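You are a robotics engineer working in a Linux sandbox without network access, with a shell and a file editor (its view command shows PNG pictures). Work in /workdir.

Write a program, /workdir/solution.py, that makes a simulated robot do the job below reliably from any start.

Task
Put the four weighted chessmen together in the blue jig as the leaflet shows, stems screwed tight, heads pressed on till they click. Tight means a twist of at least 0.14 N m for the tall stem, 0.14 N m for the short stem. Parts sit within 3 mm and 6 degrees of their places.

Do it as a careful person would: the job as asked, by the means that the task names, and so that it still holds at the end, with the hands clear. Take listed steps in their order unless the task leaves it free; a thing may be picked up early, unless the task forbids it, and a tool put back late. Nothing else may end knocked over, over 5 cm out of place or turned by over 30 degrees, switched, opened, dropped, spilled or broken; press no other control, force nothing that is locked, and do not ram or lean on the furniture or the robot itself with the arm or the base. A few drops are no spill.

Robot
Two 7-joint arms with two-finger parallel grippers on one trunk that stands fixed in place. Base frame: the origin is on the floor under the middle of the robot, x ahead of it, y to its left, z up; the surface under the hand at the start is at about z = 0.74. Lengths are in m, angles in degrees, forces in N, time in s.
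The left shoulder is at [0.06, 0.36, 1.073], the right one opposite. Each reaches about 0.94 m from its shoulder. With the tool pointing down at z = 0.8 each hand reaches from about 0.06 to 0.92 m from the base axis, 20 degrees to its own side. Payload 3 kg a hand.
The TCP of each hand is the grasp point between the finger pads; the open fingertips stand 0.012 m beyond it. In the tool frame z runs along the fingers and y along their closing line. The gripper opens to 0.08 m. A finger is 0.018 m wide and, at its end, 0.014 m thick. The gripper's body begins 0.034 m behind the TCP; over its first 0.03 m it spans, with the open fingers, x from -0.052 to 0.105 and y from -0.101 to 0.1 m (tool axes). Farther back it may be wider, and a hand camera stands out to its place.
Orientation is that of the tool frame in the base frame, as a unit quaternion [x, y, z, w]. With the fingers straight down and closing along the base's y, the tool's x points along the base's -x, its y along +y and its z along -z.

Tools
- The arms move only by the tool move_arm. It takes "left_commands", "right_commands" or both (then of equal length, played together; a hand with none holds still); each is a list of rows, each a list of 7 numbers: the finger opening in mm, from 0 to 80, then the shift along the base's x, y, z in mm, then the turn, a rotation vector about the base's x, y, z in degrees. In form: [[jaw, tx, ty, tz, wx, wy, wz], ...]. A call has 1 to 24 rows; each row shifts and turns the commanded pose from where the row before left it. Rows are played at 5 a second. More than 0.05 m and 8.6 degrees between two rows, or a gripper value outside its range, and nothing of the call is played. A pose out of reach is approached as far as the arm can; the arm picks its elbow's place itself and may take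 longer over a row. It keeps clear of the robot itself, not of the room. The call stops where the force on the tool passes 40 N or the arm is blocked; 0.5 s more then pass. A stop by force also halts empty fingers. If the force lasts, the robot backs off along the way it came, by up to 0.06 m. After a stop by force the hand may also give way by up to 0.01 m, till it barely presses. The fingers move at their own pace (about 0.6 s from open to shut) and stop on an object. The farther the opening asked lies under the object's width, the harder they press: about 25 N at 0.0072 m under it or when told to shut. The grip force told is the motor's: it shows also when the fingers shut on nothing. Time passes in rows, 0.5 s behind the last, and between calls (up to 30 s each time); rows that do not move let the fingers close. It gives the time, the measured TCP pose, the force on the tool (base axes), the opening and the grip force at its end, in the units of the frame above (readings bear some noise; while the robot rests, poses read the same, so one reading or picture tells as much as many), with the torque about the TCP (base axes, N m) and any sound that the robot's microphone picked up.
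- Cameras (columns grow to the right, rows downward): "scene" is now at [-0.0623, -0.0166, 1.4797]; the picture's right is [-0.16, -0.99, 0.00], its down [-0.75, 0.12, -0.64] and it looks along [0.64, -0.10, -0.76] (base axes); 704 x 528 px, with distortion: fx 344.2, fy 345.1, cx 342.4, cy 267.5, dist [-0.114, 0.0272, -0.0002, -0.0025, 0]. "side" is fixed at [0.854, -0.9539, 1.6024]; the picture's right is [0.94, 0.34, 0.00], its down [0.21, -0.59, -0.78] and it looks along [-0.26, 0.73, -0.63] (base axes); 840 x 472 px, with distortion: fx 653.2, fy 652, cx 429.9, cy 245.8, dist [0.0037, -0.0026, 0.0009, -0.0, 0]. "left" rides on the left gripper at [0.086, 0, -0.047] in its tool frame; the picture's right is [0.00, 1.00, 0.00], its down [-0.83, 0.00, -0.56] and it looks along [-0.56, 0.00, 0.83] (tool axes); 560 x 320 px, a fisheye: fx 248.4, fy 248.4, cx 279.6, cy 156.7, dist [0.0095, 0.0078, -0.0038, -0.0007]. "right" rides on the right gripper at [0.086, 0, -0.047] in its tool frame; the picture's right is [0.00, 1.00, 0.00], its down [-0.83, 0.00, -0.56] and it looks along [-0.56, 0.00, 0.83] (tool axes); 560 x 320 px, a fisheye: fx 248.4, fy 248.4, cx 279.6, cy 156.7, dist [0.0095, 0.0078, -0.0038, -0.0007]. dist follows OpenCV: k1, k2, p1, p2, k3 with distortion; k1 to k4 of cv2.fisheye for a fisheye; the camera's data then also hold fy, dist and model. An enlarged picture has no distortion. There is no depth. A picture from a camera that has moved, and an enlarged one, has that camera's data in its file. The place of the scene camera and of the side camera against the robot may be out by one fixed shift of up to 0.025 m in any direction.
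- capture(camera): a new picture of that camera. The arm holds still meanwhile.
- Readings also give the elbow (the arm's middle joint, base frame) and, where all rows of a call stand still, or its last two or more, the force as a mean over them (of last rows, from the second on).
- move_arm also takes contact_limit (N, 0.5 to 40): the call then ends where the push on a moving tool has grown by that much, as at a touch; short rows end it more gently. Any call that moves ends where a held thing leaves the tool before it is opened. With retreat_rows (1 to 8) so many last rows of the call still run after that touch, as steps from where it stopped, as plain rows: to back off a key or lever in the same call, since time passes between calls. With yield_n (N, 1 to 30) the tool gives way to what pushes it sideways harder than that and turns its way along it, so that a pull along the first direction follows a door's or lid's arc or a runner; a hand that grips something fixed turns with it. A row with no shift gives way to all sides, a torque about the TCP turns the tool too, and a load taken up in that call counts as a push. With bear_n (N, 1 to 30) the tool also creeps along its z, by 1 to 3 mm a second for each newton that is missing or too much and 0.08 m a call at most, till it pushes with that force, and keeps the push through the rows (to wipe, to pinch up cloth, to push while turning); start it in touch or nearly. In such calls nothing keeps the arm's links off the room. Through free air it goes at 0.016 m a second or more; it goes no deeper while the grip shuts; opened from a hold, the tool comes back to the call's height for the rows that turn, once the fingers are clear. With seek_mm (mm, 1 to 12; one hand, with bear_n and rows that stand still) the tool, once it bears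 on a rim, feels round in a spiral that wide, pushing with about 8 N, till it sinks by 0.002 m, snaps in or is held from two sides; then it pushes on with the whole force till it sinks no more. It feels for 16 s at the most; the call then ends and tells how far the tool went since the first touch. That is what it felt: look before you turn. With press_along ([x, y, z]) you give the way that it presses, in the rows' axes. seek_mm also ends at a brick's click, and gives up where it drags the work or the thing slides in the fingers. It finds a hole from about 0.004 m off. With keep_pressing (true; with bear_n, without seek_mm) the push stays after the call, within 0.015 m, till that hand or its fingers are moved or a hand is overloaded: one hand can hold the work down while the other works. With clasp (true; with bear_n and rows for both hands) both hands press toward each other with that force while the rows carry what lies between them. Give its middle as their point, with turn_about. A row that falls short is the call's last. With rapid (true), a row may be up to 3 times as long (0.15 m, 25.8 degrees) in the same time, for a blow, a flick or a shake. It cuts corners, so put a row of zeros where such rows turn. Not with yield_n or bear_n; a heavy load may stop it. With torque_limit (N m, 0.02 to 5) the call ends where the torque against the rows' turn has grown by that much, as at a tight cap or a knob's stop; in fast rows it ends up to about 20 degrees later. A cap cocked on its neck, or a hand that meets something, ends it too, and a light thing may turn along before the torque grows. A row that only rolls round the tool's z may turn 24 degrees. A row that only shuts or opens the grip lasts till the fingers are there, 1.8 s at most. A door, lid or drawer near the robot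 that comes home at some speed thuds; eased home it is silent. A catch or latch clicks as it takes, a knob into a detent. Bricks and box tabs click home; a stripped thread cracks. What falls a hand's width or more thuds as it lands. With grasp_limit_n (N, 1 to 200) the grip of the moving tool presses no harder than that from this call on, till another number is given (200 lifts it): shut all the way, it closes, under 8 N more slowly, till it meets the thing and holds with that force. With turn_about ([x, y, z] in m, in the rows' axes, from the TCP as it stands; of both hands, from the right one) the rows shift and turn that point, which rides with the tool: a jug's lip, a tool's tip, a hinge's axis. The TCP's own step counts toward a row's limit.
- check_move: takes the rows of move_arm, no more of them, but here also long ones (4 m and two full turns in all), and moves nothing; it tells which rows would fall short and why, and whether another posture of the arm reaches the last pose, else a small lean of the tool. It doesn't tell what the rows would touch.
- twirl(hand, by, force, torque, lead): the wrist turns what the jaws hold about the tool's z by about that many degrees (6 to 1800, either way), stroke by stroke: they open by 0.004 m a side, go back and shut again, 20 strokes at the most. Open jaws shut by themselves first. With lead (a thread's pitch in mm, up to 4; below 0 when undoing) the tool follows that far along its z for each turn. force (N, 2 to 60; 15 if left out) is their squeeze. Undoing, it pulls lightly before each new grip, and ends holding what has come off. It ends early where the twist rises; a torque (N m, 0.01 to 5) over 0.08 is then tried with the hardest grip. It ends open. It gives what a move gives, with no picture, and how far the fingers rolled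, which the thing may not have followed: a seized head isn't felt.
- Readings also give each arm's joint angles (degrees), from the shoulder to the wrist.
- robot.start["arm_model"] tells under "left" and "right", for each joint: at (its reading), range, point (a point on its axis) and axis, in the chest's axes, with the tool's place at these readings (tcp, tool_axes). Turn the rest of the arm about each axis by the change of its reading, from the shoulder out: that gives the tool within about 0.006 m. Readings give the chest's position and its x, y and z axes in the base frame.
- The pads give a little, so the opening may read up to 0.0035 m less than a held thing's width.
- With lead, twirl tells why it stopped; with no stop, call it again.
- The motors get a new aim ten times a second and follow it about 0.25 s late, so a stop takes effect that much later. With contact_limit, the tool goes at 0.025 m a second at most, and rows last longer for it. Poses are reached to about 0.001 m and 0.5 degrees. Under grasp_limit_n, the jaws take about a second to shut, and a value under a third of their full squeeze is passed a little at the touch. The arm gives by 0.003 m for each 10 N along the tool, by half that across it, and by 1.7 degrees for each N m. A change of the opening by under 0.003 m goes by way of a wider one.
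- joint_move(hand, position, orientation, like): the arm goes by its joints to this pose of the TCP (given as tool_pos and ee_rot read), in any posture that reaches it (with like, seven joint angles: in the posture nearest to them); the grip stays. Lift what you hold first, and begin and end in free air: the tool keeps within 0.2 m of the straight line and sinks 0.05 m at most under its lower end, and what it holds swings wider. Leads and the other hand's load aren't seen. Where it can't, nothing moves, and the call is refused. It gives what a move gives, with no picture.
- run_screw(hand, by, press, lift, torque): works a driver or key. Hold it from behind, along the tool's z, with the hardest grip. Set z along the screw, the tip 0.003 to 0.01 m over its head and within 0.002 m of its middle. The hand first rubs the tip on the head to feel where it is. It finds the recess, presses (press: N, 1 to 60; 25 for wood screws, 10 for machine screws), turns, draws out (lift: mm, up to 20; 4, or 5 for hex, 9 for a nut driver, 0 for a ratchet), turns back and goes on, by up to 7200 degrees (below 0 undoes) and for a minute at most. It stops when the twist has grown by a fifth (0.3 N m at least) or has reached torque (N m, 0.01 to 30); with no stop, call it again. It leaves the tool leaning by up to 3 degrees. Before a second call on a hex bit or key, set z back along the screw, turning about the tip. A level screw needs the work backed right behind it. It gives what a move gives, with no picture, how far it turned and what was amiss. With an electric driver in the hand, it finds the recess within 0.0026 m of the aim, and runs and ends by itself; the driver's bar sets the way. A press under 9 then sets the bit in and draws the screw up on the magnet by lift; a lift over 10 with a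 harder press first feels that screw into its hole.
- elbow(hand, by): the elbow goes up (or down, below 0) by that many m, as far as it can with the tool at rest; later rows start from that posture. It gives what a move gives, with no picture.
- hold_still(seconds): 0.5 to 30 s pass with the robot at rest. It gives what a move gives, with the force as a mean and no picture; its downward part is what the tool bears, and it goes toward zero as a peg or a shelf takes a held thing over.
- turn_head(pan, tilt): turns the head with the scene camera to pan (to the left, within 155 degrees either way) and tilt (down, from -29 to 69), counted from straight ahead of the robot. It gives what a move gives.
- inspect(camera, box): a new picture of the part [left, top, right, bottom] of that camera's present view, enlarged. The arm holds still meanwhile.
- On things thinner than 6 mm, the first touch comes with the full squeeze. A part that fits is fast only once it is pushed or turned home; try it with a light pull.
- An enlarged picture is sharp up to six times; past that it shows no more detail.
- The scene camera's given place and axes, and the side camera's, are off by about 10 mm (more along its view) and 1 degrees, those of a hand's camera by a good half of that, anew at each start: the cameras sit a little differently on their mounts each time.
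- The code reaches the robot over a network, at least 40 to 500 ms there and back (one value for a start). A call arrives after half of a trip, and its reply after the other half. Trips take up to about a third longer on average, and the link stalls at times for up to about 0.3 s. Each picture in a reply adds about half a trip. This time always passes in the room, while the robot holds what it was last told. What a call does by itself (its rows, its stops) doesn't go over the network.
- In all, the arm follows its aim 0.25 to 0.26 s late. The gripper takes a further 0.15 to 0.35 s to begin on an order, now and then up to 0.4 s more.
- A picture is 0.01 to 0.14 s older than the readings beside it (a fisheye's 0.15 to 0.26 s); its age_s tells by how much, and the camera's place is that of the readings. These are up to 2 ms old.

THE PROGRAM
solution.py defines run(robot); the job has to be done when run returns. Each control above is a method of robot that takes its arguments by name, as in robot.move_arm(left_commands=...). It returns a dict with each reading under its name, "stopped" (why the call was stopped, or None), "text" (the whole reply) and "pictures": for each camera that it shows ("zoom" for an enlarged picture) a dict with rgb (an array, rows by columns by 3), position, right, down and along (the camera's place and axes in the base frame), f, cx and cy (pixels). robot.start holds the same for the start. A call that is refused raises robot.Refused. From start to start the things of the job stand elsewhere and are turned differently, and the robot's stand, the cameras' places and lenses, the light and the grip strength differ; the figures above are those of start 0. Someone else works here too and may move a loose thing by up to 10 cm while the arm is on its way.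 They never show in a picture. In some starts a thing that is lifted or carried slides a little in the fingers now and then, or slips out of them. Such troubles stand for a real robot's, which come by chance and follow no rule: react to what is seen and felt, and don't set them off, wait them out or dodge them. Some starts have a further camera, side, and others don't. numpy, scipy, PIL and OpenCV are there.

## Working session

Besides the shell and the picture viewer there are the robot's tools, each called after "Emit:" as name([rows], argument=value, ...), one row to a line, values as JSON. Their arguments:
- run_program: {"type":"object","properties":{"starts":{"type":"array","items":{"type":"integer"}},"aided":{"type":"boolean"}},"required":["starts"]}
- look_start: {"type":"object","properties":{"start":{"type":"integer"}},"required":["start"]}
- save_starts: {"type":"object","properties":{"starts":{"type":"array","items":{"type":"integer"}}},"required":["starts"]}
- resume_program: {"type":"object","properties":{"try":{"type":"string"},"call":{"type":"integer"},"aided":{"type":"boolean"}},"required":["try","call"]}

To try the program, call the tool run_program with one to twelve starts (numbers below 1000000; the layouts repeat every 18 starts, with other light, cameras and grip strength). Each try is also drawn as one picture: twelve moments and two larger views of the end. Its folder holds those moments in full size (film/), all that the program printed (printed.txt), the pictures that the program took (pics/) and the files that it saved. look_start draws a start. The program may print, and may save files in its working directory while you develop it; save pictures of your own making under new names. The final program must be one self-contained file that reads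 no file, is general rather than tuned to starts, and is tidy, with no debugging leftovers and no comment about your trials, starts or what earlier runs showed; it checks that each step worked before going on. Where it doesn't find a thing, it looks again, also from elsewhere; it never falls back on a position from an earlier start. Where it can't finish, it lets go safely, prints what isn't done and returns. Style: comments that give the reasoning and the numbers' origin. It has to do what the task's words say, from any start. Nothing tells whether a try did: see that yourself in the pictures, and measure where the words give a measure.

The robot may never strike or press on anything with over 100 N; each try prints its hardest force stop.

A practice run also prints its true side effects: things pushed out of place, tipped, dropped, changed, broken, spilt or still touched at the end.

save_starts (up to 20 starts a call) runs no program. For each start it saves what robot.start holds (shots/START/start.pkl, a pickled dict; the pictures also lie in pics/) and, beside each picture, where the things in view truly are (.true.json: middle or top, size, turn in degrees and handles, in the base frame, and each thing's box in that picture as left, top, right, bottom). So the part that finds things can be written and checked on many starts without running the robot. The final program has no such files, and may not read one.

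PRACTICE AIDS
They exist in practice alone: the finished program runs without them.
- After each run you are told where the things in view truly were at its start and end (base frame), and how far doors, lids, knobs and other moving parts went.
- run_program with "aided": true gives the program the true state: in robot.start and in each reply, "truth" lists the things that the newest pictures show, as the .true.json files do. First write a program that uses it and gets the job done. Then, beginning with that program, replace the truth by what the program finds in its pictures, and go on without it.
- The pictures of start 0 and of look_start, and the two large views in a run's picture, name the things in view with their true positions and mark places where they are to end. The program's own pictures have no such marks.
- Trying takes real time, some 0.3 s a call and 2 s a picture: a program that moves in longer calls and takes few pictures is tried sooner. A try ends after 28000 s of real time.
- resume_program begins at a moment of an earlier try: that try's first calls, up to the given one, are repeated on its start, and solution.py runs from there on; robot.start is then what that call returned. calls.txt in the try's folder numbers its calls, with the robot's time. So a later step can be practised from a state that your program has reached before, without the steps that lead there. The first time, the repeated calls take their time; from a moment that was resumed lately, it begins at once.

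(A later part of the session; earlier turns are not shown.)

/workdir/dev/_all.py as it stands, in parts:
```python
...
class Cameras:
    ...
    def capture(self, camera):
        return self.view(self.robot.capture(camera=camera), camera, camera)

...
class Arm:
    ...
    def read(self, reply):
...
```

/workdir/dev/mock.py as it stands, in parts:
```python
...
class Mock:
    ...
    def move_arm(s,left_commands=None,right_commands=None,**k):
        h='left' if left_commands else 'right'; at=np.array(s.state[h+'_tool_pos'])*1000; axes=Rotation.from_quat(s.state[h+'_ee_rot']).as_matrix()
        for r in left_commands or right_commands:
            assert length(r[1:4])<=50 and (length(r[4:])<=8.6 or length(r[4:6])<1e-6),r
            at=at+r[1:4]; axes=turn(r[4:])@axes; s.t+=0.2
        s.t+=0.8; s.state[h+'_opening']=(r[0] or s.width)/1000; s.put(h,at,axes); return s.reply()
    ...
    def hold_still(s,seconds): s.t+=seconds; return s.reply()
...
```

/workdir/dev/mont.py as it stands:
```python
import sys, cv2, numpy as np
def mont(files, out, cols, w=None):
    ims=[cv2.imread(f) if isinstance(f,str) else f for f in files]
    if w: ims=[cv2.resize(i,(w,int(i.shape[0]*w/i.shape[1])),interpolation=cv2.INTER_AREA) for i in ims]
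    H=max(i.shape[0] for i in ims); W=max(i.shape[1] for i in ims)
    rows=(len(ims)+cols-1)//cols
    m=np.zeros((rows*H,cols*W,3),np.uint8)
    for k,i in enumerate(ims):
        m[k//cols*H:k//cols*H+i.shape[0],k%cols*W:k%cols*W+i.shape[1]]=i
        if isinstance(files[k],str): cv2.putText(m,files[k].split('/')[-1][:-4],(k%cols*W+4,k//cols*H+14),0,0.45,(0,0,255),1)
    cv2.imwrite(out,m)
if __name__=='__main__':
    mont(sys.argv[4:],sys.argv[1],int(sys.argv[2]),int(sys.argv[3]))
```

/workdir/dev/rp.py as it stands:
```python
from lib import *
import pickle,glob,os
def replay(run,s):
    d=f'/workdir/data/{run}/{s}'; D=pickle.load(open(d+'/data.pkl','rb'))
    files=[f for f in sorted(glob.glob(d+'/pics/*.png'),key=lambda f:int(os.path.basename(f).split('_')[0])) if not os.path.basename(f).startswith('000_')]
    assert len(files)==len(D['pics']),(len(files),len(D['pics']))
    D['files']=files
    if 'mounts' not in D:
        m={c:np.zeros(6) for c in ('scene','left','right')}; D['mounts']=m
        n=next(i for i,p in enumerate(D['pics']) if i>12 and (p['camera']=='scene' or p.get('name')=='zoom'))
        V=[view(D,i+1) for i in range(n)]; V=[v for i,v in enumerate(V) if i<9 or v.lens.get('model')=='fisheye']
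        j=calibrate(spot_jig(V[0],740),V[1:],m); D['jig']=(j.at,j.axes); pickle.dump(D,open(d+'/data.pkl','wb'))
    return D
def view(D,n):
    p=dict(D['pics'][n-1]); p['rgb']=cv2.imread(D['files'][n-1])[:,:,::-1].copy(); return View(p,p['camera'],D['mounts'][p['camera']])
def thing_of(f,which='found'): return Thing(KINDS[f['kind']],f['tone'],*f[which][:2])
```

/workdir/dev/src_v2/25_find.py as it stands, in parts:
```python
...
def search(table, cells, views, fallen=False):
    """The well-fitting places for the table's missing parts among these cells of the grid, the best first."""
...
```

```bash
cd /workdir; P=data/018/113/pics; ls $P | grep -E '^(666|667|690|691|694|695|698|699)_' ; python3 dev/mont.py /tmp/m.png 2 700 $P/666_right.png $P/690_right.png $P/694_right.png $P/698_right.png 2>&1 | tail -1; cat dev/src/20_vision.py
```

```text
691_right.json
691_right.png
AttributeError: 'NoneType' object has no attribute 'shape'


# ---------------------------------------------------------------------------------------------------------
# Seeing: outlines of the known shapes are laid on the edges in the pictures.

class View:
    """A picture with its camera. `mount` corrects the camera's given place and axes, in the camera's own axes."""

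    def __init__(self, picture, camera, mount):
        self.lens, self.camera = picture, camera
        self.size = np.array(picture['rgb'].shape[1::-1])
        u, _, vt = np.linalg.svd([picture['right'], picture['down'], picture['along']])
        self.given = np.array(picture['position']) * 1000, (u @ vt).T
        self.correct(mount)

    def correct(self, mount):
        self.eye = self.given[0] + self.given[1] @ mount[:3]
        self.axes = self.given[1] @ turn(mount[3:])

    def project(self, points):
        lens = self.lens
        seen = (points - self.eye) @ self.axes
        xy = seen[..., :2] / np.maximum(seen[..., 2:], 1e-3)
        r2 = (xy ** 2).sum(-1, keepdims=True)
        if lens.get('model') == 'fisheye':
            r = np.sqrt(r2) + 1e-9
            angle = np.arctan(r)
            xy = xy * angle * np.polyval([*lens['dist'][::-1], 1], angle ** 2) / r
        elif lens.get('model'):
            k1, k2, p1, p2, k3 = lens['dist']
            xy = (xy * np.polyval([k3, k2, k1, 1], r2) + 2 * xy * (xy @ [p2, p1])[..., None] + r2 * [p2, p1])
        return xy * [lens['f'], lens.get('fy', lens['f'])] + [lens['cx'], lens['cy']]

    def sharpness(self, point):
        """Pixels for each mm at that point."""
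        return self.lens['f'] / length(point - self.eye)

    def usable(self, columns, rows):
        inside = (columns >= 0) & (rows >= 0) & (columns <= self.size[0] - 1) & (rows <= self.size[1] - 1)
        if self.lens.get('model') != 'fisheye':
            return inside
        # The fingers fill the bottom of a hand's picture, and the lens leaves its corners black.
        right, down = (columns - self.lens['cx']) / self.lens['f'], (rows - self.lens['cy']) / self.lens['f']
        return inside & (down < 0.27) & (np.hypot(right, down) < 1.0)

    def shows(self, point, margin=0.0):
        around = margin * np.array([[1, 0, 0], [-1, 0, 0], [0, 1, 0], [0, -1, 0]])
        return self.usable(*self.project(point + around).T).all()

    @functools.lru_cache(maxsize=8)
    def layers(self):
        """Each tone has a measure that rises from a thing of that tone to the wood or the jig around it."""
        rgb = cv2.GaussianBlur(self.lens['rgb'].astype(np.float32), (0, 0), 0.6)
        rgb[~self.usable(*np.ogrid[:self.size[1], :self.size[0]][::-1])] = np.nan
        red, green, blue = cv2.split(rgb)
        high, low = np.maximum(np.maximum(red, green), blue), np.minimum(np.minimum(red, green), blue)
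        return {'black': high, 'white': high - 1.35 * low, 'steel': high - low, 'blue': red - blue,
                'pocket': 3 * blue, 'warmth': (red - blue) / (red + blue + 20)}

    def wood(self):
        """The table's warmth and brightness in this picture; it is the warmest large thing in any of them."""
        warmth, light = self.layers()['warmth'][::3, ::3], self.layers()['black'][::3, ::3]
        table = warmth > 0.35
        return (np.median(warmth[table]), np.median(light[table])) if table.mean() > 0.03 else (0.6, 190.0)

    def lookup(self, name, pixels):
        flat = np.clip(pixels, -9, 9999).astype(np.float32).reshape(-1, pixels.shape[-2], 2)
        values = cv2.remap(self.layers()[name], flat, None, cv2.INTER_LINEAR, borderValue=np.nan)
        return values.reshape(pixels.shape[:-1])

    def sample(self, name, points):
        return self.lookup(name, self.project(points))

    def contrast(self, tone, inside, outside, greys):
        """The rise from pixels inside a thing of that tone to pixels outside it. With `greys`, the thing may be
        seen against the rack or another part, where any step in brightness counts."""
        rise = self.lookup(tone, outside) - self.lookup(tone, inside)
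        if greys:
            light = self.lookup('black', outside)
            grey = self.lookup('steel', outside) < 0.4 * light + 10
            rise = np.maximum(rise, 2 * grey * abs(light - self.lookup('black', inside)))
        return rise


# The hand cameras' place and line of sight in the tool frame, from the robot's description.
CAMERA_PLACE, CAMERA_ALONG = np.array([86.0, 0, -47]), np.array([-0.56, 0, 0.83])


class Cameras:
    def __init__(self, robot):
        self.robot = robot
        self.mounts = {camera: np.zeros(6) for camera in ('scene', 'left', 'right')}

    def capture(self, camera):
        return self.view(self.robot.capture(camera=camera), camera, camera)

    def enlarge(self, whole, points):
        """An enlarged picture of the part of the present view that holds these points."""
        pixels = whole.project(points)
        low = np.clip(pixels.min(0), 0, whole.size - 40)
        high = np.clip(pixels.max(0), low + 40, whole.size)
        return self.view(self.robot.inspect(camera=whole.camera, box=[*map(float, low), *map(float, high)]),
                         'zoom', whole.camera)

    def view(self, reply, name, camera):
        dev_picture(reply, name, camera)  # DEV
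        return View(reply['pictures'][name], camera, self.mounts[camera])


def outline(pieces, eye, spacing):
    """Points on the outline of a union of convex pieces as seen from `eye`, and the outward normals there."""
    middle = np.vstack(pieces).mean(0)
    distance = length(middle - eye)
    axes = about_z(bearing(middle - eye)) @ turn([0, math.degrees(math.acos((middle - eye)[2] / distance)), 0])

    def flatten(points):
        seen = (points - eye) @ axes
        return seen[:, :2] / seen[:, 2:] * distance

    hulls, points, tangents = [], [], []
    for piece in pieces:
        flat = flatten(piece).astype(np.float32)
        loop = cv2.convexHull(flat, returnPoints=False)[:, 0]
        hulls.append(flat[loop])
        loop = np.append(loop, loop[0])
        run = np.append(0, np.hypot(*(flat[loop[1:]] - flat[loop[:-1]]).T).cumsum())
        marks = np.arange(spacing / 2, run[-1], spacing)
        side = np.searchsorted(run, marks) - 1
        edge = piece[loop[side + 1]] - piece[loop[side]]
        points.append(piece[loop[side]] + edge * ((marks - run[side]) / (run[side + 1] - run[side]))[:, None])
        tangents.append(edge)
    points = np.vstack(points)
    normals = unit(np.cross(np.vstack(tangents), points - eye))
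    if len(pieces) > 1:
        # A point is on the union's outline if half a mm farther out no piece covers the view.
        low = np.vstack(hulls).min(0) - 2
        cover = np.zeros(((np.vstack(hulls).max(0) - low + 2) * 5).astype(int)[::-1], np.uint8)
        for hull in hulls:
            cv2.fillConvexPoly(cover, np.rint((hull - low) * 5).astype(np.int32), 1)
        column, row = np.rint((flatten(points + 0.5 * normals) - low) * 5).astype(int).T
        free = cover[row, column] == 0
        points, normals = points[free], normals[free]
    return points, normals


def rim_outline(weight, eye):
    """On its edge a weight mirrors the table in its faces; then it is the rim that shows, between its two edges."""
    rim = lathe((weight.kind.radius, 0), (weight.kind.radius, weight.kind.height), sides=72)
    points, outward, axis = weight.place(rim), unit(rim * [1, 1, 0]) @ weight.axes.T, weight.axes[:, 2]
    normals = unit(np.cross(np.cross(axis, outward), points - eye))
    normals *= np.sign(normals @ axis * (rim[:, 2] - weight.kind.middle))[:, None]
    facing = (outward * unit(eye - points)).sum(1)
    seen = facing > 0.3 * facing.max()
    return points[seen], normals[seen]


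def outline_of(thing, view, spacing=None):
    if thing.kind.role == 'weight' and 60 < thing.tilt < 120:
        return rim_outline(thing, view.eye)
    spacing = spacing or max(0.8, 2.0 / view.sharpness(thing.at), thing.kind.radius / 40)
    return outline([thing.place(piece) for piece in thing.kind.shown], view.eye, spacing)


def find_edges(view, tone, points, normals, reach, greys=False):
    """For each outline point, how far out (mm) the contrast is strongest, and a weight from 0 to 1 for that.

    Points outside the picture get the weight NaN."""
    pixel = 1 / view.sharpness(points.mean(0))
    step = max(pixel / 2, reach / 24)
    span = max(1, round(max(pixel, 0.25) / step))
    count = math.ceil(max(reach, 1.5 * pixel) / step)
    offsets = np.arange(-count - span, count + span + 1) * step
    start = view.project(points)
    pixels = start[:, None] + (view.project(points + normals) - start)[:, None] * offsets[:, None]
    rise = view.contrast(tone, pixels[:, :-2 * span], pixels[:, 2 * span:], greys)
    unseen = np.isnan(rise).any(1)
    rise[unseen] = 0
    best = (rise * (1 - 0.4 * np.linspace(-1, 1, rise.shape[1]) ** 2))[:, 1:-1].argmax(1) + 1
    before, peak, after = (rise[np.arange(len(best)), best + k] for k in (-1, 0, 1))
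    fraction = np.clip((after - before) / (2 * np.maximum(2 * peak - before - after, 1e-3)), -1, 1)
    if tone == 'black':
        # In a black part's own shadow all steps are smaller by as much as the light is.
        light = view.lookup('black', pixels[np.arange(len(best)), best + 2 * span])
        peak = peak * np.clip(view.wood[1] / (np.nan_to_num(light) + 1), 1, 3)
    weight = np.clip((peak - 8) / 25, 0, 1)
    return offsets[best + span] + fraction * step, np.where(unseen, np.nan, weight)


def solve_robustly(rows, misses, weights, noise, prior_rows, prior_misses):
    """Least squares in which edges that belong to something else lose their say."""
    change = np.zeros(rows.shape[1])
    for widen in (3.0, 2.0, 1.3, 1.0, 1.0):
        say = weights / (1 + ((rows @ change - misses) / (noise * widen)) ** 2) ** 2 / noise ** 2
        normal = (rows * say[:, None]).T
        change = np.linalg.solve(normal @ rows + prior_rows.T @ prior_rows,
                                 normal @ misses + prior_rows.T @ prior_misses)
    return change


def motion_rows(points, normals, pivot):
    """How far each outline point moves along its normal for a shift (mm) and a turn (degrees) about `pivot`."""
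    return np.c_[normals, np.radians(np.cross(points - pivot, normals))]


def fit(thing, views, slack, reaches=(3.0, 1.5, 1.0), frame=np.eye(3), greys=False):
    """The thing moved so that its outline lies on the pictures' edges, with its score.

    `slack` is how far it may be expected to shift (mm) and turn (degrees) along the axes of `frame`."""
    views = [view for view in views if view.shows(thing.centre)]
    fitted, total = thing.moved(), np.zeros(6)
    if not views:
        return fitted
    prior = np.kron(np.eye(2), frame.T) / np.array(slack)[:, None]
    for reach in reaches:
        found = []
        for view in views:
            points, normals = outline_of(fitted, view)
            misses, weights = find_edges(view, thing.tone, points, normals, reach, greys)
            noise = math.hypot(0.12, 0.4 / view.sharpness(thing.at), reach / 6)
            found.append(np.c_[motion_rows(points, normals, fitted.centre), misses, weights, 0 * misses + noise])
        found = np.vstack(found)
        found = found[~np.isnan(found[:, 7])]
        if len(found) < 10:
            return thing.moved()
        rows, (misses, weights, noise) = found[:, :6], found[:, 6:].T
        # Neighbouring points share their errors, so they count for a quarter each.
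        change = solve_robustly(rows, misses, weights / 4, noise, prior, -prior @ total)
        total += change
        centre, fitted.axes = fitted.centre + change[:3], turn(change[3:]) @ fitted.axes
        fitted.at = centre - fitted.axes[:, 2] * thing.kind.middle
        fitted.score = float(np.mean(weights * np.exp(-((rows @ change - misses) / (noise + 0.3)) ** 2)))
    return fitted


def read_turn(head, view):
    """The upright head turned so that its marks lie on the picture's edges, or None where they don't show."""
    yaws = np.arange(head.kind.period or 360)
    marks = head.kind.marks.reshape(-1, 2, 3) @ np.array([about_z(-yaw) for yaw in yaws])[:, None]
    points = marks[:, :, 0] + head.at
    normals = unit(np.cross(marks[:, :, 1], points - view.eye))
    facing = (unit(marks[:, :, 0] * [1, 1, 0] + 3 * UP) * unit(view.eye - points)).sum(-1) > 0.15
    scores = np.zeros(len(yaws))
    # The head's own place is known to a few tenths, so the marks are also tried shifted by that much.
    for shift in block((-0.3, 0, 0.3), np.linspace(-0.9, 0.9, 7), [0]) @ view.axes.T:
        inside, outside = (np.array([view.sample(layer, points + shift + side * normals)
                                     for layer in ('black', 'pocket')]) for side in (-0.4, 0.4))
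        step = (outside - inside) / (outside + inside + 10)
        # The slit is darker than the mitre in all colours, and hidden on its far side.
        step = step.min(0) * facing if head.kind is BISHOP else abs(step).max(0)
        scores = np.maximum(scores, np.nan_to_num(np.clip(6 * step, 0, 1)).mean(1))
    best = gaussian_filter1d(scores, 2, mode='wrap').argmax()
    DEV['marks'] = scores[best]  # DEV
    return head.moved(axes=about_z(yaws[best])) if scores[best] > 0.33 else None


def pocket_rims(jig, eye):
    points, normals = [], []
    for along, _, kinds in CHESSMEN.values():
        corners = jig.place(hexagon(kinds[0].grip_width + POCKET_PLAY, JIG.height) + [along, 0, 0])
        for a, b in zip(corners, np.roll(corners, -1, 0)):
            points.append(a + (b - a) * np.linspace(0.15, 0.85, 6)[:, None])
            normals.append(unit(np.cross(b - a, eye - points[-1])))
    return np.vstack(points), np.vstack(normals)


def calibrate(jig, views, mounts):
    """Finds the jig, the table's height and each camera's true mount from the jig's edges in all these views.

    A wrong mount moves the jig differently in views with different wrist turns, which tells the two apart.
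    The unknowns are six for the jig, six for each camera, and three for the noise in each view's axes."""
    cameras = sorted({view.camera for view in views})
    views = [view for view in views if any(view.shows(jig.place([x, 0, 0])) for x in (-114, 0, 114))]
    doubt = np.r_[50, 50, 1.5, 0.01, 0.01, 10, np.tile([12, 12, 12, 1, 1, 1], len(cameras)), [0.04] * 3 * len(views)]
    total = np.r_[np.zeros(6), np.concatenate([mounts[camera] for camera in cameras]), np.zeros(3 * len(views))]
    columns = [np.r_[6 + 6 * cameras.index(view.camera) + np.arange(6), 6 + 6 * len(cameras) + 3 * i + np.arange(3)]
               for i, view in enumerate(views)]
    for reach in (40, 25, 12, 6, 3, 1.5, 1, 1):
        found = []
        for view, own in zip(views, columns):
            view.correct(total[own[:6]] + np.r_[0, 0, 0, total[own[6:]]])
            points, normals = outline_of(jig, view)
            edges = [('blue', points, normals)]
            if reach <= 3:
                # Shadow and reflection blur the lower edges, so the fine rounds take the top face alone.
                top = jig.local(points)[:, 2] > JIG.height - 0.1
                edges = [('blue', points[top], normals[top]), ('pocket', *pocket_rims(jig, view.eye))]
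            for layer, points, normals in edges:
                misses, weights = find_edges(view, layer, points, normals, reach)
                rows = np.zeros((len(points), len(total)))
                rows[:, :6] = motion_rows(points, normals, jig.at)
                camera_rows = -motion_rows(points, normals, view.eye) @ np.kron(np.eye(2), view.axes)
                rows[:, own] = np.c_[camera_rows, camera_rows[:, 3:]]
                noise = math.hypot(0.07, 0.3 / view.sharpness(jig.at), reach / 10)
                found.append(np.c_[rows, misses, weights, 0 * misses + noise][~np.isnan(weights)])
        found = np.vstack(found)
        rows, (misses, weights, noise) = found[:, :-3], found[:, -3:].T
        change = solve_robustly(rows, misses, weights / 4, noise, np.diag(1 / doubt), -total / doubt)
        total += change
        jig = jig.moved(jig.at + change[:3], about_z(change[5]) @ jig.axes)
        jig.score = float(np.mean(weights * (abs(rows @ change - misses) < 2.5 * noise)))
    for i, camera in enumerate(cameras):
        mounts[camera] = total[6 + 6 * i:12 + 6 * i]
    return jig


# The table in cells of 2 mm, and those of them that a leaning hand can reach.
CELL = 2.0
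GRID = np.stack(np.meshgrid(np.arange(240, 1100, CELL), np.arange(-720, 720, CELL), [0.0], indexing='ij'), -1)[:, :, 0]
REACHED = ((np.hypot(GRID[..., 0] - 60, abs(GRID[..., 1]) - 360) < 960) & (GRID[..., 0] > 270)
           & (abs(GRID[..., 1]) < 690)).astype(np.uint8)


def disc(width):
    return cv2.getStructuringElement(cv2.MORPH_ELLIPSE, (int(width / CELL) | 1,) * 2)


def cell_of(points):
    cells = np.clip(np.rint((points[..., :2] - GRID[0, 0, :2]) / CELL), 0, np.array(GRID.shape[:2]) - 1).astype(int)
    return cells[..., 0], cells[..., 1]


def spot_jig(view, table):
    """The jig's rough place: the largest blue patch of its shape on the table, or None."""
    blue = (view.sample('warmth', GRID + UP * (table + JIG.height)) < -0.25).astype(np.uint8)
    patches = cv2.findContours(cv2.morphologyEx(blue, cv2.MORPH_CLOSE, disc(14)), cv2.RETR_EXTERNAL,
                               cv2.CHAIN_APPROX_SIMPLE)[0]
    for patch in sorted(patches, key=cv2.contourArea, reverse=True)[:1]:
        middle, (a, b), angle = cv2.minAreaRect(GRID[patch[:, 0, 1], patch[:, 0, 0], :2].astype(np.float32))
        if 270 < max(a, b) < 390 and 60 < min(a, b) < 125:
            # The labels face the robot, which puts the king on its left.
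            return Thing(JIG, 'blue', [*middle, table], about_z((angle if a > b else angle + 90) % 180))
    return None
```

```bash
cd /workdir; P=data/018/113/pics; ls $P | grep png | sort -n | awk -F_ '$1>660 && $1<712' | tr '\n' ' '
```

```text
691_right.png 692_zoom.png 693_scene.png 696_right.png 697_zoom.png 
```

```bash
cd /workdir/dev; OMP_NUM_THREADS=1 python3 -c "
from rp import *
from mont import mont
D=replay('018',113)
print([os.path.basename(f) for f in D['files'][114:126]])
mont([D['files'][i-1] for i in (117,119,121,123)],'/tmp/m.png',2,800)
"
```

```text
['696_right.png', '697_zoom.png', '713_right.png', '714_zoom.png', '738_right.png', '739_zoom.png', '742_right.png', '743_zoom.png', '746_right.png', '747_zoom.png', '753_scene.png', '754_zoom.png']
```

View /tmp/m.png

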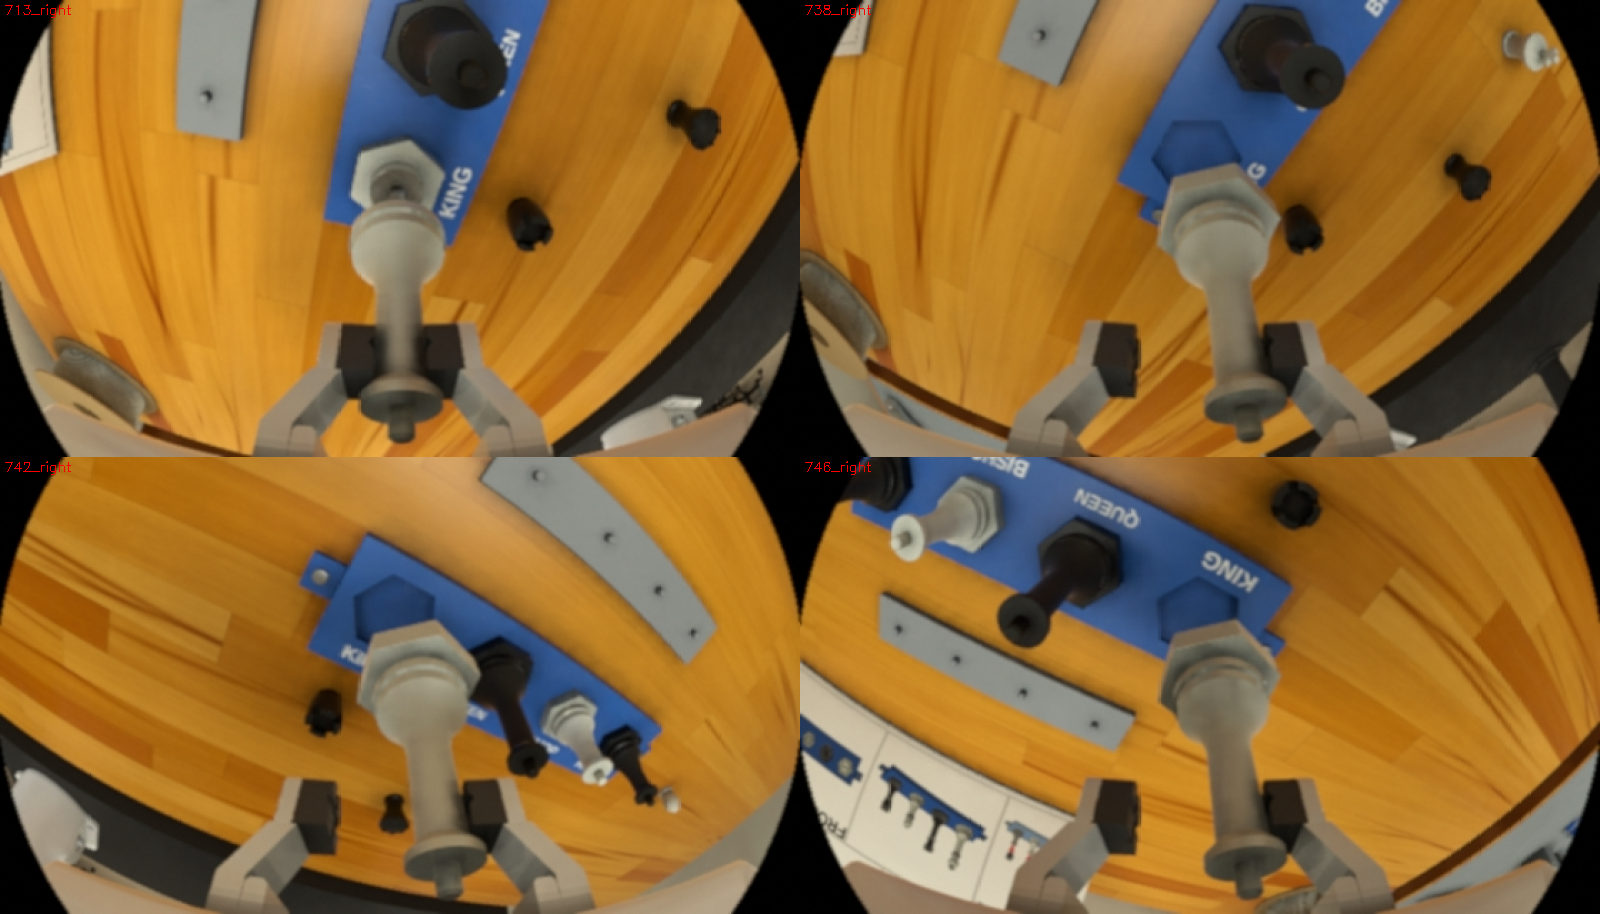

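```bash
cd /workdir; cp solution.py /tmp/solution_018.py; cat > solution.py <<'EOF'
import numpy as np
def run(robot):
    def show(tag, r):
        print(tag, np.round(np.array(r['right_tool_pos'])*1000,1), 'F', r['right_wrist_force'], 'T', r['right_wrist_torque'], 'o', r['right_opening'], r.get('stopped'))
    def mv(tag, jaw, rows, **o):
        r = robot.move_arm(right_commands=[[jaw, *row] for row in rows], **o); show(tag, r); return r
    def pic():
        show('rest', robot.hold_still(seconds=1.0)); robot.capture(camera='right')
    Z=[0]*6
    show('start', robot.start)
    pic()
    mv('open', 22, [Z]); pic()
    mv('open', 38, [Z]); pic()
    mv('up', 38, [[0,0,6,0,0,0]]*2); pic()
    mv('open', 60, [Z]); pic()
    mv('up', 60, [[0,0,6,0,0,0]]*2); pic()
EOF
```

```text
(no output)
```

Emit:
resume_program(try="018_start113", call=679)

```text
start 113: the program ran to its end; ended at 1187 s after 17 calls; force stops 0; side effects: none; picture: runs/019_start113/film.png
truly, at the start (base frame, m): large foot middle [0.752, 0.318, 0.757], turned 5.0 degrees; large steel weight middle [0.765, -0.112, 0.745], turned -110.0 degrees; large foot middle [0.498, 0.177, 0.757], turned -171.0 degrees; large steel weight middle [0.448, 0.102, 0.745], turned -9.0 degrees; small foot middle [0.683, 0.246, 0.757], turned 169.0 degrees; small steel weight middle [0.687, 0.315, 0.745], turned 14.0 degrees; small foot middle [0.684, 0.062, 0.757], turned 172.0 degrees; small steel weight middle [0.733, 0.142, 0.745], turned -120.0 degrees; tall stem middle [0.536, -0.332, 0.78], turned -14.0 degrees; king head middle [0.453, -0.181, 0.763], turned 83.0 degrees; tall stem middle [0.7, -0.311, 0.78], turned -114.0 degrees; queen head middle [0.427, -0.081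, 0.756], turned -70.0 degrees; short stem middle [0.448, 0.001, 0.77], turned 106.0 degrees; bishop head middle [0.569, -0.387, 0.756], turned 177.0 degrees; short stem middle [0.718, -0.385, 0.77], turned -62.0 degrees; rook head middle [0.508, 0.021, 0.754], turned 137.0 degrees
truly, at the end (base frame, m): large foot middle [0.594, 0.015, 0.765], turned -30.0 degrees; large steel weight middle [0.594, -0.062, 0.767], turned -112.0 degrees; large foot middle [0.594, -0.062, 0.765], turned -150.0 degrees; large steel weight middle [0.594, 0.015, 0.767], turned -5.0 degrees; small foot middle [0.594, -0.138, 0.765], turned 149.0 degrees; small steel weight middle [0.594, -0.137, 0.767], turned 4.0 degrees; small foot middle [0.594, -0.214, 0.765], turned 148.0 degrees; small steel weight middle [0.594, -0.213, 0.767], turned -123.0 degrees; tall stem middle [0.594, 0.015, 0.808], turned -139.0 degrees; king head middle [0.453, -0.181, 0.763], turned 83.0 degrees; tall stem middle [0.594, -0.062, 0.802], turned 123.0 degrees; queen head middle [0.427, -0.081, 0.756], turned -70.0 degrees; short stem middle [0.594, -0.138, 0.792], turned 53.0 degrees; bishop head middle [0.569, -0.387, 0.756], turned 177.0 degrees; short stem middle [0.594, -0.214, 0.792], turned -119.0 degrees; rook head middle [0.508, 0.021, 0.754], turned 137.0 degrees
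start [594.5  15.2 827. ] F [-1.8, 0.1, 4.0] T [0.03, 0.04, 0.04] o 0.0141 None
rest [594.4  15.  827. ] F [-1.5, 0.3, 3.4] T [0.09, 0.04, 0.05] o 0.0141 None
open [594.1  14.8 827.9] F [-0.4, -0.4, 2.0] T [0.01, -0.02, -0.01] o 0.0222 None
rest [594.1  14.9 827.9] F [-0.4, -0.7, 1.5] T [0.01, -0.02, 0.01] o 0.0222 None
open [594.3  15.2 828.5] F [-1.2, 0.2, 4.4] T [0.02, -0.07, 0.02] o 0.0379 None
rest [594.3  15.2 828.5] F [-1.7, 1.0, 3.5] T [0.07, -0.07, 0.02] o 0.0379 None
up [595.   13.7 837. ] F [-0.2, -0.5, 0.0] T [0.05, -0.02, 0.0] o 0.0381 None
rest [594.9  14.2 837.1] F [-1.1, -0.1, 0.3] T [0.0, -0.01, 0.04] o 0.0381 None
open [594.9  14.2 837.1] F [0.0, 0.4, -0.5] T [-0.03, 0.01, 0.02] o 0.0602 None
rest [594.9  14.2 837.1] F [-0.1, -0.2, 0.6] T [0.04, 0.02, -0.01] o 0.0602 None
up [593.8  13.7 849.2] F [-0.8, -0.1, 0.2] T [-0.01, 0.0, 0.0] o 0.0602 None
rest [593.8  13.6 848.9] F [0.4, -0.5, -0.2] T [0.02, 0.02, 0.01] o 0.0602 None
```

```bash
cd /workdir; ls runs/019_start113/pics | tail -14; python3 dev/mont.py /tmp/m.png 3 560 $(ls runs/019_start113/pics/*right.png | tail -6)
```

```text
736_right.json
736_right.png
739_right.json
739_right.png
742_right.json
742_right.png
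745_right.json
745_right.png
748_right.json
748_right.png
751_right.json
751_right.png
```

View /tmp/m.png

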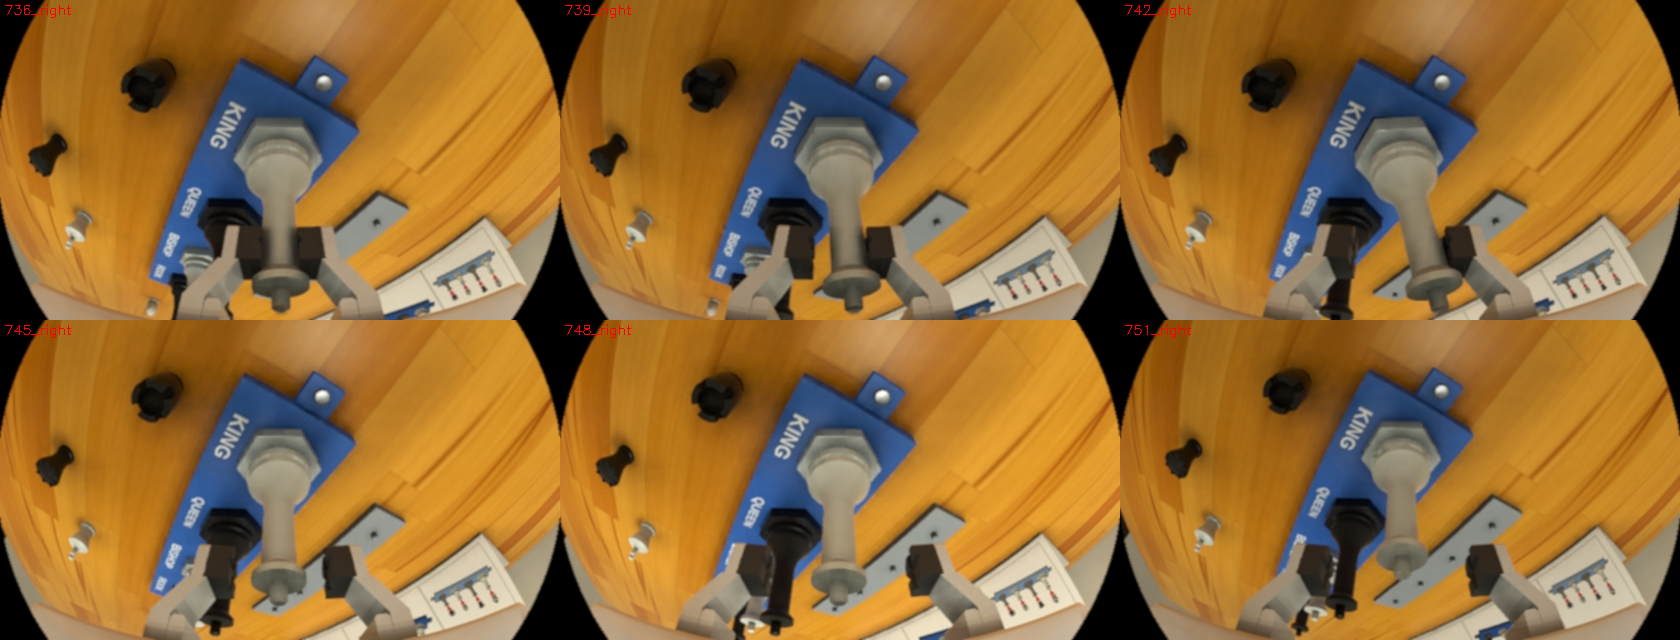

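```bash
cd /workdir; rm -rf runs/019_start113/pics; cat > solution.py <<'EOF'
import numpy as np
def run(robot):
    def show(tag, r):
        print(tag, np.round(np.array(r['right_tool_pos'])*1000,1), 'F', r['right_wrist_force'], 'T', r['right_wrist_torque'], 'o', r['right_opening'], r.get('stopped'))
    def mv(tag, jaw, rows, **o):
        r = robot.move_arm(right_commands=[[jaw, *row] for row in rows], **o); show(tag, r); return r
    def pic():
        show('rest', robot.hold_still(seconds=1.0)); robot.capture(camera='right')
    Z=[0]*6
    show('start', robot.start)
    mv('open', 20, [Z]); pic()
    for i in range(4):
        mv('down', 20, [[0,0,-1.5,0,0,0]]); pic()
    mv('open', 38, [Z]); pic()
EOF
```

```text
(no output)
```

Emit:
resume_program(try="018_start113", call=679)

```text
start 113: the program ran to its end; ended at 1188 s after 18 calls; force stops 0; side effects: none; picture: runs/020_start113/film.png
truly, at the start (base frame, m): large foot middle [0.752, 0.318, 0.757], turned 5.0 degrees; large steel weight middle [0.765, -0.112, 0.745], turned -110.0 degrees; large foot middle [0.498, 0.177, 0.757], turned -171.0 degrees; large steel weight middle [0.448, 0.102, 0.745], turned -9.0 degrees; small foot middle [0.683, 0.246, 0.757], turned 169.0 degrees; small steel weight middle [0.687, 0.315, 0.745], turned 14.0 degrees; small foot middle [0.684, 0.062, 0.757], turned 172.0 degrees; small steel weight middle [0.733, 0.142, 0.745], turned -120.0 degrees; tall stem middle [0.536, -0.332, 0.78], turned -14.0 degrees; king head middle [0.453, -0.181, 0.763], turned 83.0 degrees; tall stem middle [0.7, -0.311, 0.78], turned -114.0 degrees; queen head middle [0.427, -0.081, 0.756], turned -70.0 degrees; short stem middle [0.448, 0.001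, 0.77], turned 106.0 degrees; bishop head middle [0.569, -0.387, 0.756], turned 177.0 degrees; short stem middle [0.718, -0.385, 0.77], turned -62.0 degrees; rook head middle [0.508, 0.021, 0.754], turned 137.0 degrees
truly, at the end (base frame, m): large foot middle [0.597, 0.016, 0.769], turned -31.0 degrees; large foot middle [0.594, -0.062, 0.765], turned -150.0 degrees; small foot middle [0.594, -0.138, 0.765], turned 149.0 degrees; small foot middle [0.594, -0.214, 0.765], turned 148.0 degrees; tall stem middle [0.603, 0.019, 0.811], turned -139.0 degrees; king head middle [0.453, -0.181, 0.763], turned 83.0 degrees; tall stem middle [0.594, -0.062, 0.802], turned 123.0 degrees; queen head middle [0.427, -0.081, 0.756], turned -70.0 degrees; short stem middle [0.594, -0.138, 0.792], turned 53.0 degrees; bishop head middle [0.569, -0.387, 0.756], turned 177.0 degrees; short stem middle [0.594, -0.214, 0.792], turned -119.0 degrees; rook head middle [0.508, 0.021, 0.754], turned 137.0 degrees; head board middle [0.709, -0.1, 0.747], turned -90.0 degrees; leaflet middle [0.943, -0.162, 0.873], turned -92.0 degrees
start [594.5  15.2 827. ] F [-1.8, 0.1, 4.0] T [0.03, 0.04, 0.04] o 0.0141 None
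open [594.3  14.9 827.7] F [0.1, 0.7, 1.2] T [0.05, 0.01, -0.05] o 0.0199 None
rest [594.3  15.  827.7] F [-0.7, 0.7, 0.6] T [0.01, -0.01, -0.01] o 0.0199 None
down [594.2  15.1 827.3] F [-1.0, -0.5, 8.4] T [0.07, -0.11, -0.01] o 0.0198 None
rest [594.2  15.2 827.3] F [-1.7, -0.1, 7.0] T [0.07, -0.07, -0.01] o 0.0198 None
down [594.8  15.2 827.4] F [-2.0, 0.1, 9.3] T [0.05, -0.06, 0.01] o 0.0198 None
rest [594.8  15.1 827.4] F [-1.9, -0.2, 9.3] T [0.08, -0.1, 0.0] o 0.0198 None
down [594.7  15.2 827.4] F [-2.0, 0.3, 10.6] T [0.07, -0.1, 0.04] o 0.0198 None
rest [594.6  15.2 827.3] F [-1.8, -0.4, 11.5] T [0.07, -0.09, -0.01] o 0.0196 None
down [595.3  15.9 827.2] F [-2.5, -0.9, 15.4] T [0.08, -0.15, 0.03] o 0.0195 None
rest [595.1  15.5 827.1] F [-2.9, -0.1, 14.3] T [0.11, -0.15, 0.0] o 0.0195 None
open [595.4  15.8 828.2] F [-0.7, -0.2, 4.0] T [0.07, -0.04, -0.01] o 0.0379 None
rest [595.4  15.8 828.2] F [-0.3, 0.3, 3.7] T [0.07, -0.07, 0.01] o 0.0379 None
```

```bash
cd /workdir; rm -rf runs/020_start113/pics; cat > solution.py <<'EOF'
import numpy as np
def run(robot):
    def show(tag, r):
        print(tag, np.round(np.array(r['right_tool_pos'])*1000,1), 'F', r['right_wrist_force'], 'T', r['right_wrist_torque'], 'o', r['right_opening'], r.get('stopped'))
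    def mv(tag, jaw, rows, **o):
        r = robot.move_arm(right_commands=[[jaw, *row] for row in rows], **o); show(tag, r); return r
    def pic():
        show('rest', robot.hold_still(seconds=1.0)); robot.inspect(camera='right', box=[220,190,380,320])
    Z=[0]*6
    show('start', robot.start); pic()
    mv('open', 22, [Z]); pic()
    mv('turn', 22, [[0,0,0,0,0,8]]*2); pic()
    mv('turn', 22, [[0,0,0,0,0,8]]*3); pic()
    mv('turn', 22, [[0,0,0,0,0,8]]*5); pic()
    mv('open', 38, [Z]); pic()
EOF
```

```text
(no output)
```

Emit:
resume_program(try="018_start113", call=679)

```text
start 113: the program ran to its end; ended at 1188 s after 17 calls; force stops 0; side effects: wm king stem is still touched; picture: runs/021_start113/film.png
truly, at the start (base frame, m): large foot middle [0.752, 0.318, 0.757], turned 5.0 degrees; large steel weight middle [0.765, -0.112, 0.745], turned -110.0 degrees; large foot middle [0.498, 0.177, 0.757], turned -171.0 degrees; large steel weight middle [0.448, 0.102, 0.745], turned -9.0 degrees; small foot middle [0.683, 0.246, 0.757], turned 169.0 degrees; small steel weight middle [0.687, 0.315, 0.745], turned 14.0 degrees; small foot middle [0.684, 0.062, 0.757], turned 172.0 degrees; small steel weight middle [0.733, 0.142, 0.745], turned -120.0 degrees; tall stem middle [0.536, -0.332, 0.78], turned -14.0 degrees; king head middle [0.453, -0.181, 0.763], turned 83.0 degrees; tall stem middle [0.7, -0.311, 0.78], turned -114.0 degrees; queen head middle [0.427, -0.081, 0.756], turned -70.0 degrees; short stem middle [0.448, 0.001, 0.77], turned 106.0 degrees; bishop head middle [0.569, -0.387, 0.756], turned 177.0 degrees; short stem middle [0.718, -0.385, 0.77], turned -62.0 degrees; rook head middle [0.508,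 0.021, 0.754], turned 137.0 degrees
truly, at the end (base frame, m): large foot middle [0.594, 0.017, 0.768], turned -30.0 degrees; large foot middle [0.594, -0.062, 0.765], turned -150.0 degrees; small foot middle [0.594, -0.138, 0.765], turned 149.0 degrees; small foot middle [0.594, -0.214, 0.765], turned 148.0 degrees; tall stem middle [0.593, 0.022, 0.811], turned -61.0 degrees; king head middle [0.453, -0.181, 0.763], turned 83.0 degrees; tall stem middle [0.594, -0.062, 0.802], turned 123.0 degrees; queen head middle [0.427, -0.081, 0.756], turned -70.0 degrees; short stem middle [0.594, -0.138, 0.792], turned 53.0 degrees; bishop head middle [0.569, -0.387, 0.756], turned 177.0 degrees; short stem middle [0.594, -0.214, 0.792], turned -119.0 degrees; rook head middle [0.508, 0.021, 0.754], turned 137.0 degrees; head board middle [0.709, -0.1, 0.747], turned -90.0 degrees; leaflet middle [0.943, -0.162, 0.873], turned -92.0 degrees
start [594.5  15.2 827. ] F [-1.8, 0.1, 4.0] T [0.03, 0.04, 0.04] o 0.0141 None
rest [594.4  15.  827. ] F [-1.5, 0.3, 3.4] T [0.09, 0.04, 0.05] o 0.0141 None
open [594.1  14.8 827.9] F [-0.4, -0.4, 2.0] T [0.01, -0.02, -0.01] o 0.0222 None
rest [594.1  14.9 827.9] F [-0.4, -0.7, 1.5] T [0.01, -0.02, 0.01] o 0.0222 None
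turn [594.6  15.2 827.9] F [-1.9, 0.5, 5.8] T [0.07, -0.05, 0.01] o 0.0217 None
rest [594.6  15.2 827.8] F [-1.5, 0.4, 5.3] T [0.05, -0.03, 0.0] o 0.0217 None
turn [594.9  15.3 828. ] F [-1.2, 0.6, 5.8] T [0.06, -0.01, -0.03] o 0.022 None
rest [595.1  15.  827.9] F [-2.1, -0.3, 5.2] T [0.08, 0.01, -0.01] o 0.022 None
turn [595.3  14.  827.9] F [-0.6, -1.7, 6.4] T [0.06, 0.08, 0.01] o 0.0218 None
rest [595.5  13.9 827.9] F [-0.6, -2.1, 5.3] T [0.06, 0.08, -0.03] o 0.0218 None
open [595.2  14.1 828.9] F [-0.6, -0.6, 2.5] T [0.01, 0.03, 0.01] o 0.038 None
rest [595.2  14.  828.9] F [-0.7, -0.7, 2.6] T [0.04, 0.04, 0.02] o 0.038 None
```

```bash
cd /workdir; python3 dev/mont.py /tmp/m.png 3 560 $(ls runs/021_start113/pics/*zoom.png | sort -t/ -k4 -n | tail -6)
```

```text
(no output)
```

View /tmp/m.png

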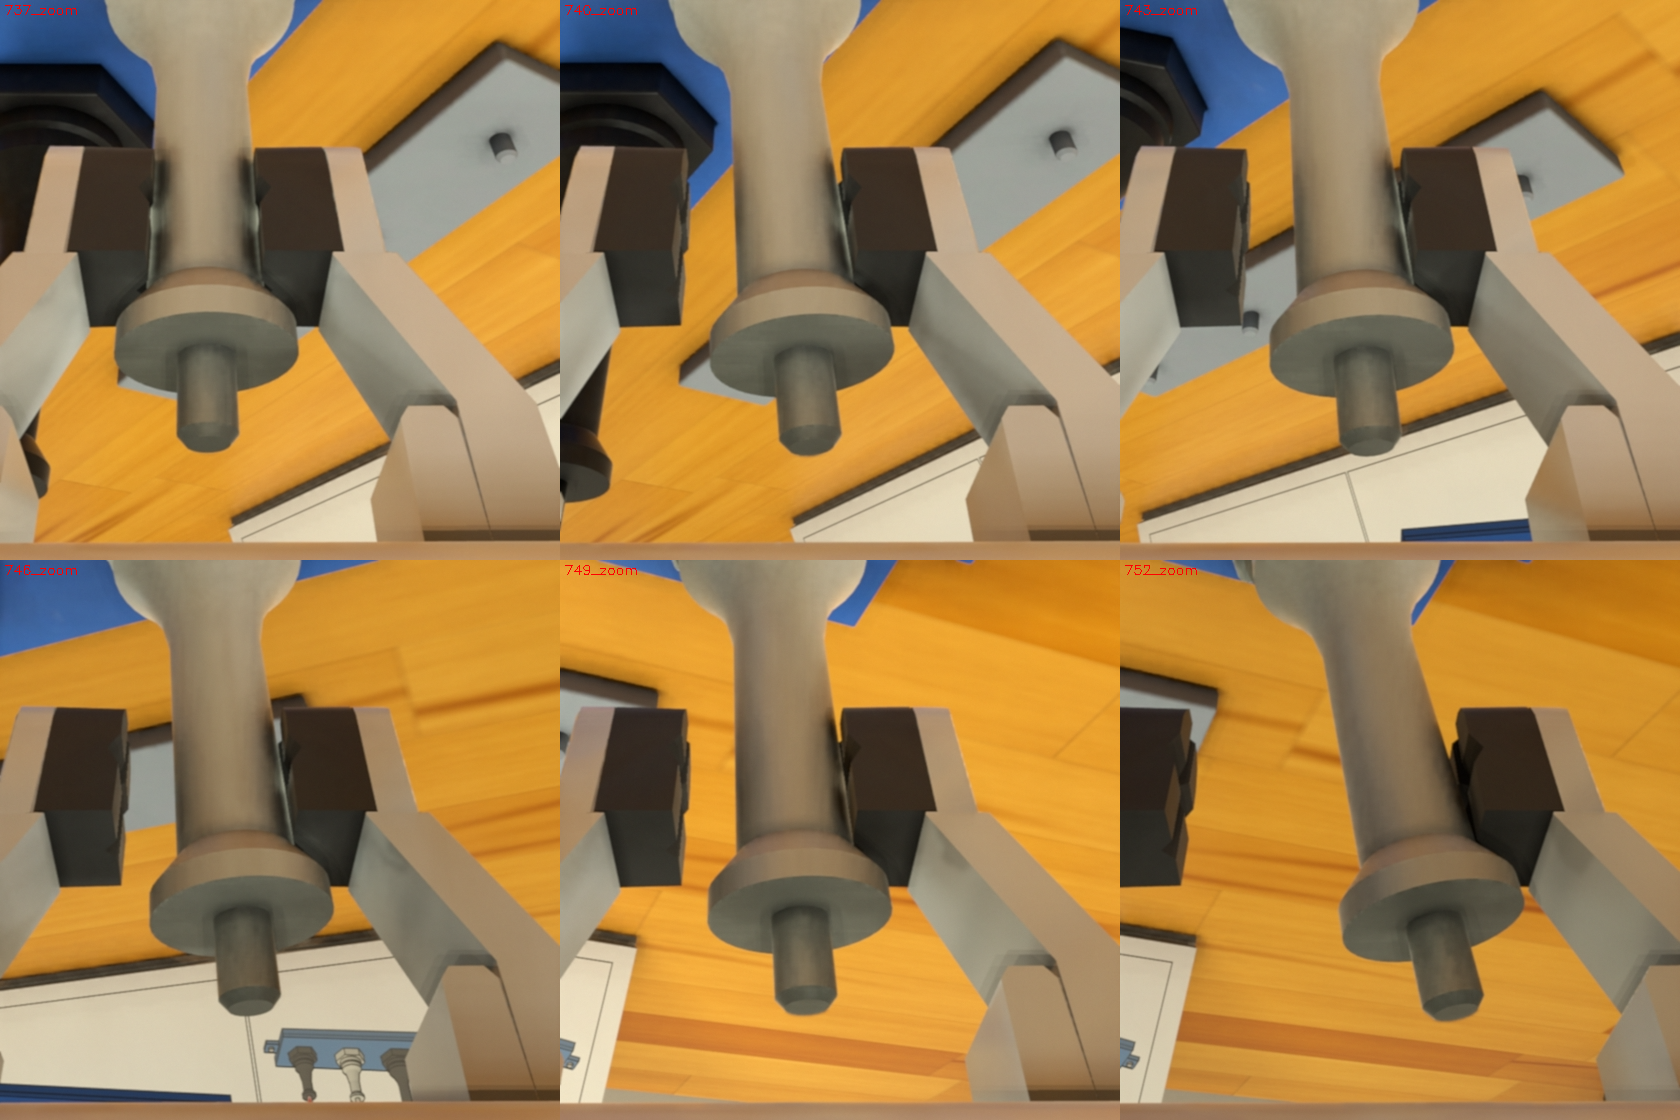

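```bash
cd /workdir; rm -rf runs/021_start113/pics; for f in data/01[3-8]/*/log.txt; do python3 - $f <<'EOF'
import sys,re
L=open(sys.argv[1]).read().split('\n')
for i,l in enumerate(L):
    m=re.search(r'in hand (.*stem) pic \d+ score (\S+) moved \[([^\]]*)\]',l)
    if m:
        d=[float(v) for v in m.group(3).split()]
        g=next(x for x in L[i::-1] if 'gripped' in x)
        o=re.search(r' o (\S+)',L[i-1]).group(1)
        t=next((x for x in L[i:i+40] if 'touched at' in x),'')
        if abs(d[2])>1 or abs(float(o)-float(g.split()[-1]))>0.5: print(sys.argv[1][5:-8],m.group(1),d,'gripped',g.split()[-1],'now',o,t[7:40])
EOF
done; grep -h "gripped.*short stem" data/01[3-8]/*/log.txt | awk '{print $NF}' | sort -n | tr '\n' ' '; echo;  grep -h "gripped.*tall stem" data/01[3-8]/*/log.txt | awk '{print $NF}' | sort -n | tr '\n' ' '
```

```text
013/0 black tall stem [-1.1, -0.1, 1.2] gripped 14.4 now 14.4 touched at 6.85 [0.2 0.4]
013/10 black tall stem [-1.3, 0.7, 1.3] gripped 14.0 now 14.0 touched at 5.98 [1.3 0.3]
013/15 white short stem [2.3, 0.7, -1.5] gripped 14.5 now 14.5 touched at 6.09 [0.1 0.6]
013/8 black tall stem [-0.4, 0.8, 1.1] gripped 14.1 now 14.1 touched at 6.57 [0.4 0. ]
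013/8 white tall stem [-4.1, 0.4, 3.0] gripped 13.9 now 13.9 touched at 7.09 [-0.4  0.1]
014/1 black short stem [-1.7, 1.0, 1.1] gripped 14.6 now 14.6 touched at 2.37 [ 0.4 -0.1]
014/12 black tall stem [-0.0, -0.4, 3.2] gripped 14.0 now 14.2 touched at -0.3 [ 0.2 -0.6]
016/11 black short stem [0.0, 0.0, 0.0] gripped 14.8 now 16.4 
016/33 black short stem [-0.0, 0.9, 1.1] gripped 14.5 now 14.5 touched at -0.48 [-0.1  0.5]
018/113 white tall stem [0.0, 0.7, 4.5] gripped 14.2 now 14.4 touched at 0.04 [-0.6  0.2]
018/124 black short stem [-0.0, 0.7, 2.6] gripped 15.5 now 14.6 touched at 2.31 [ 0.9 -0.3]
018/124 black tall stem [-0.0, 0.9, 6.7] gripped 14.3 now 14.1 touched at -0.68 [-0.3  0.8]
14.2 14.3 14.4 14.4 14.4 14.4 14.5 14.5 14.5 14.5 14.5 14.5 14.5 14.5 14.5 14.5 14.6 14.6 14.6 14.6 14.6 14.6 14.6 14.7 14.7 14.7 14.7 14.7 14.7 14.7 14.7 14.8 14.8 14.8 14.8 14.8 14.8 14.8 14.8 14.8 14.8 14.9 14.9 14.9 14.9 14.9 14.9 14.9 15.0 15.0 15.0 15.1 15.1 15.1 15.1 15.2 15.2 15.3 15.5 20.6 
13.5 13.5 13.7 13.8 13.9 13.9 13.9 13.9 13.9 14.0 14.0 14.0 14.0 14.0 14.0 14.0 14.0 14.1 14.1 14.1 14.1 14.1 14.1 14.1 14.2 14.2 14.2 14.2 14.2 14.3 14.3 14.3 14.3 14.3 14.4 14.4 14.4 14.4 14.4 14.4 14.5 14.5 14.6 14.6 14.6 
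```

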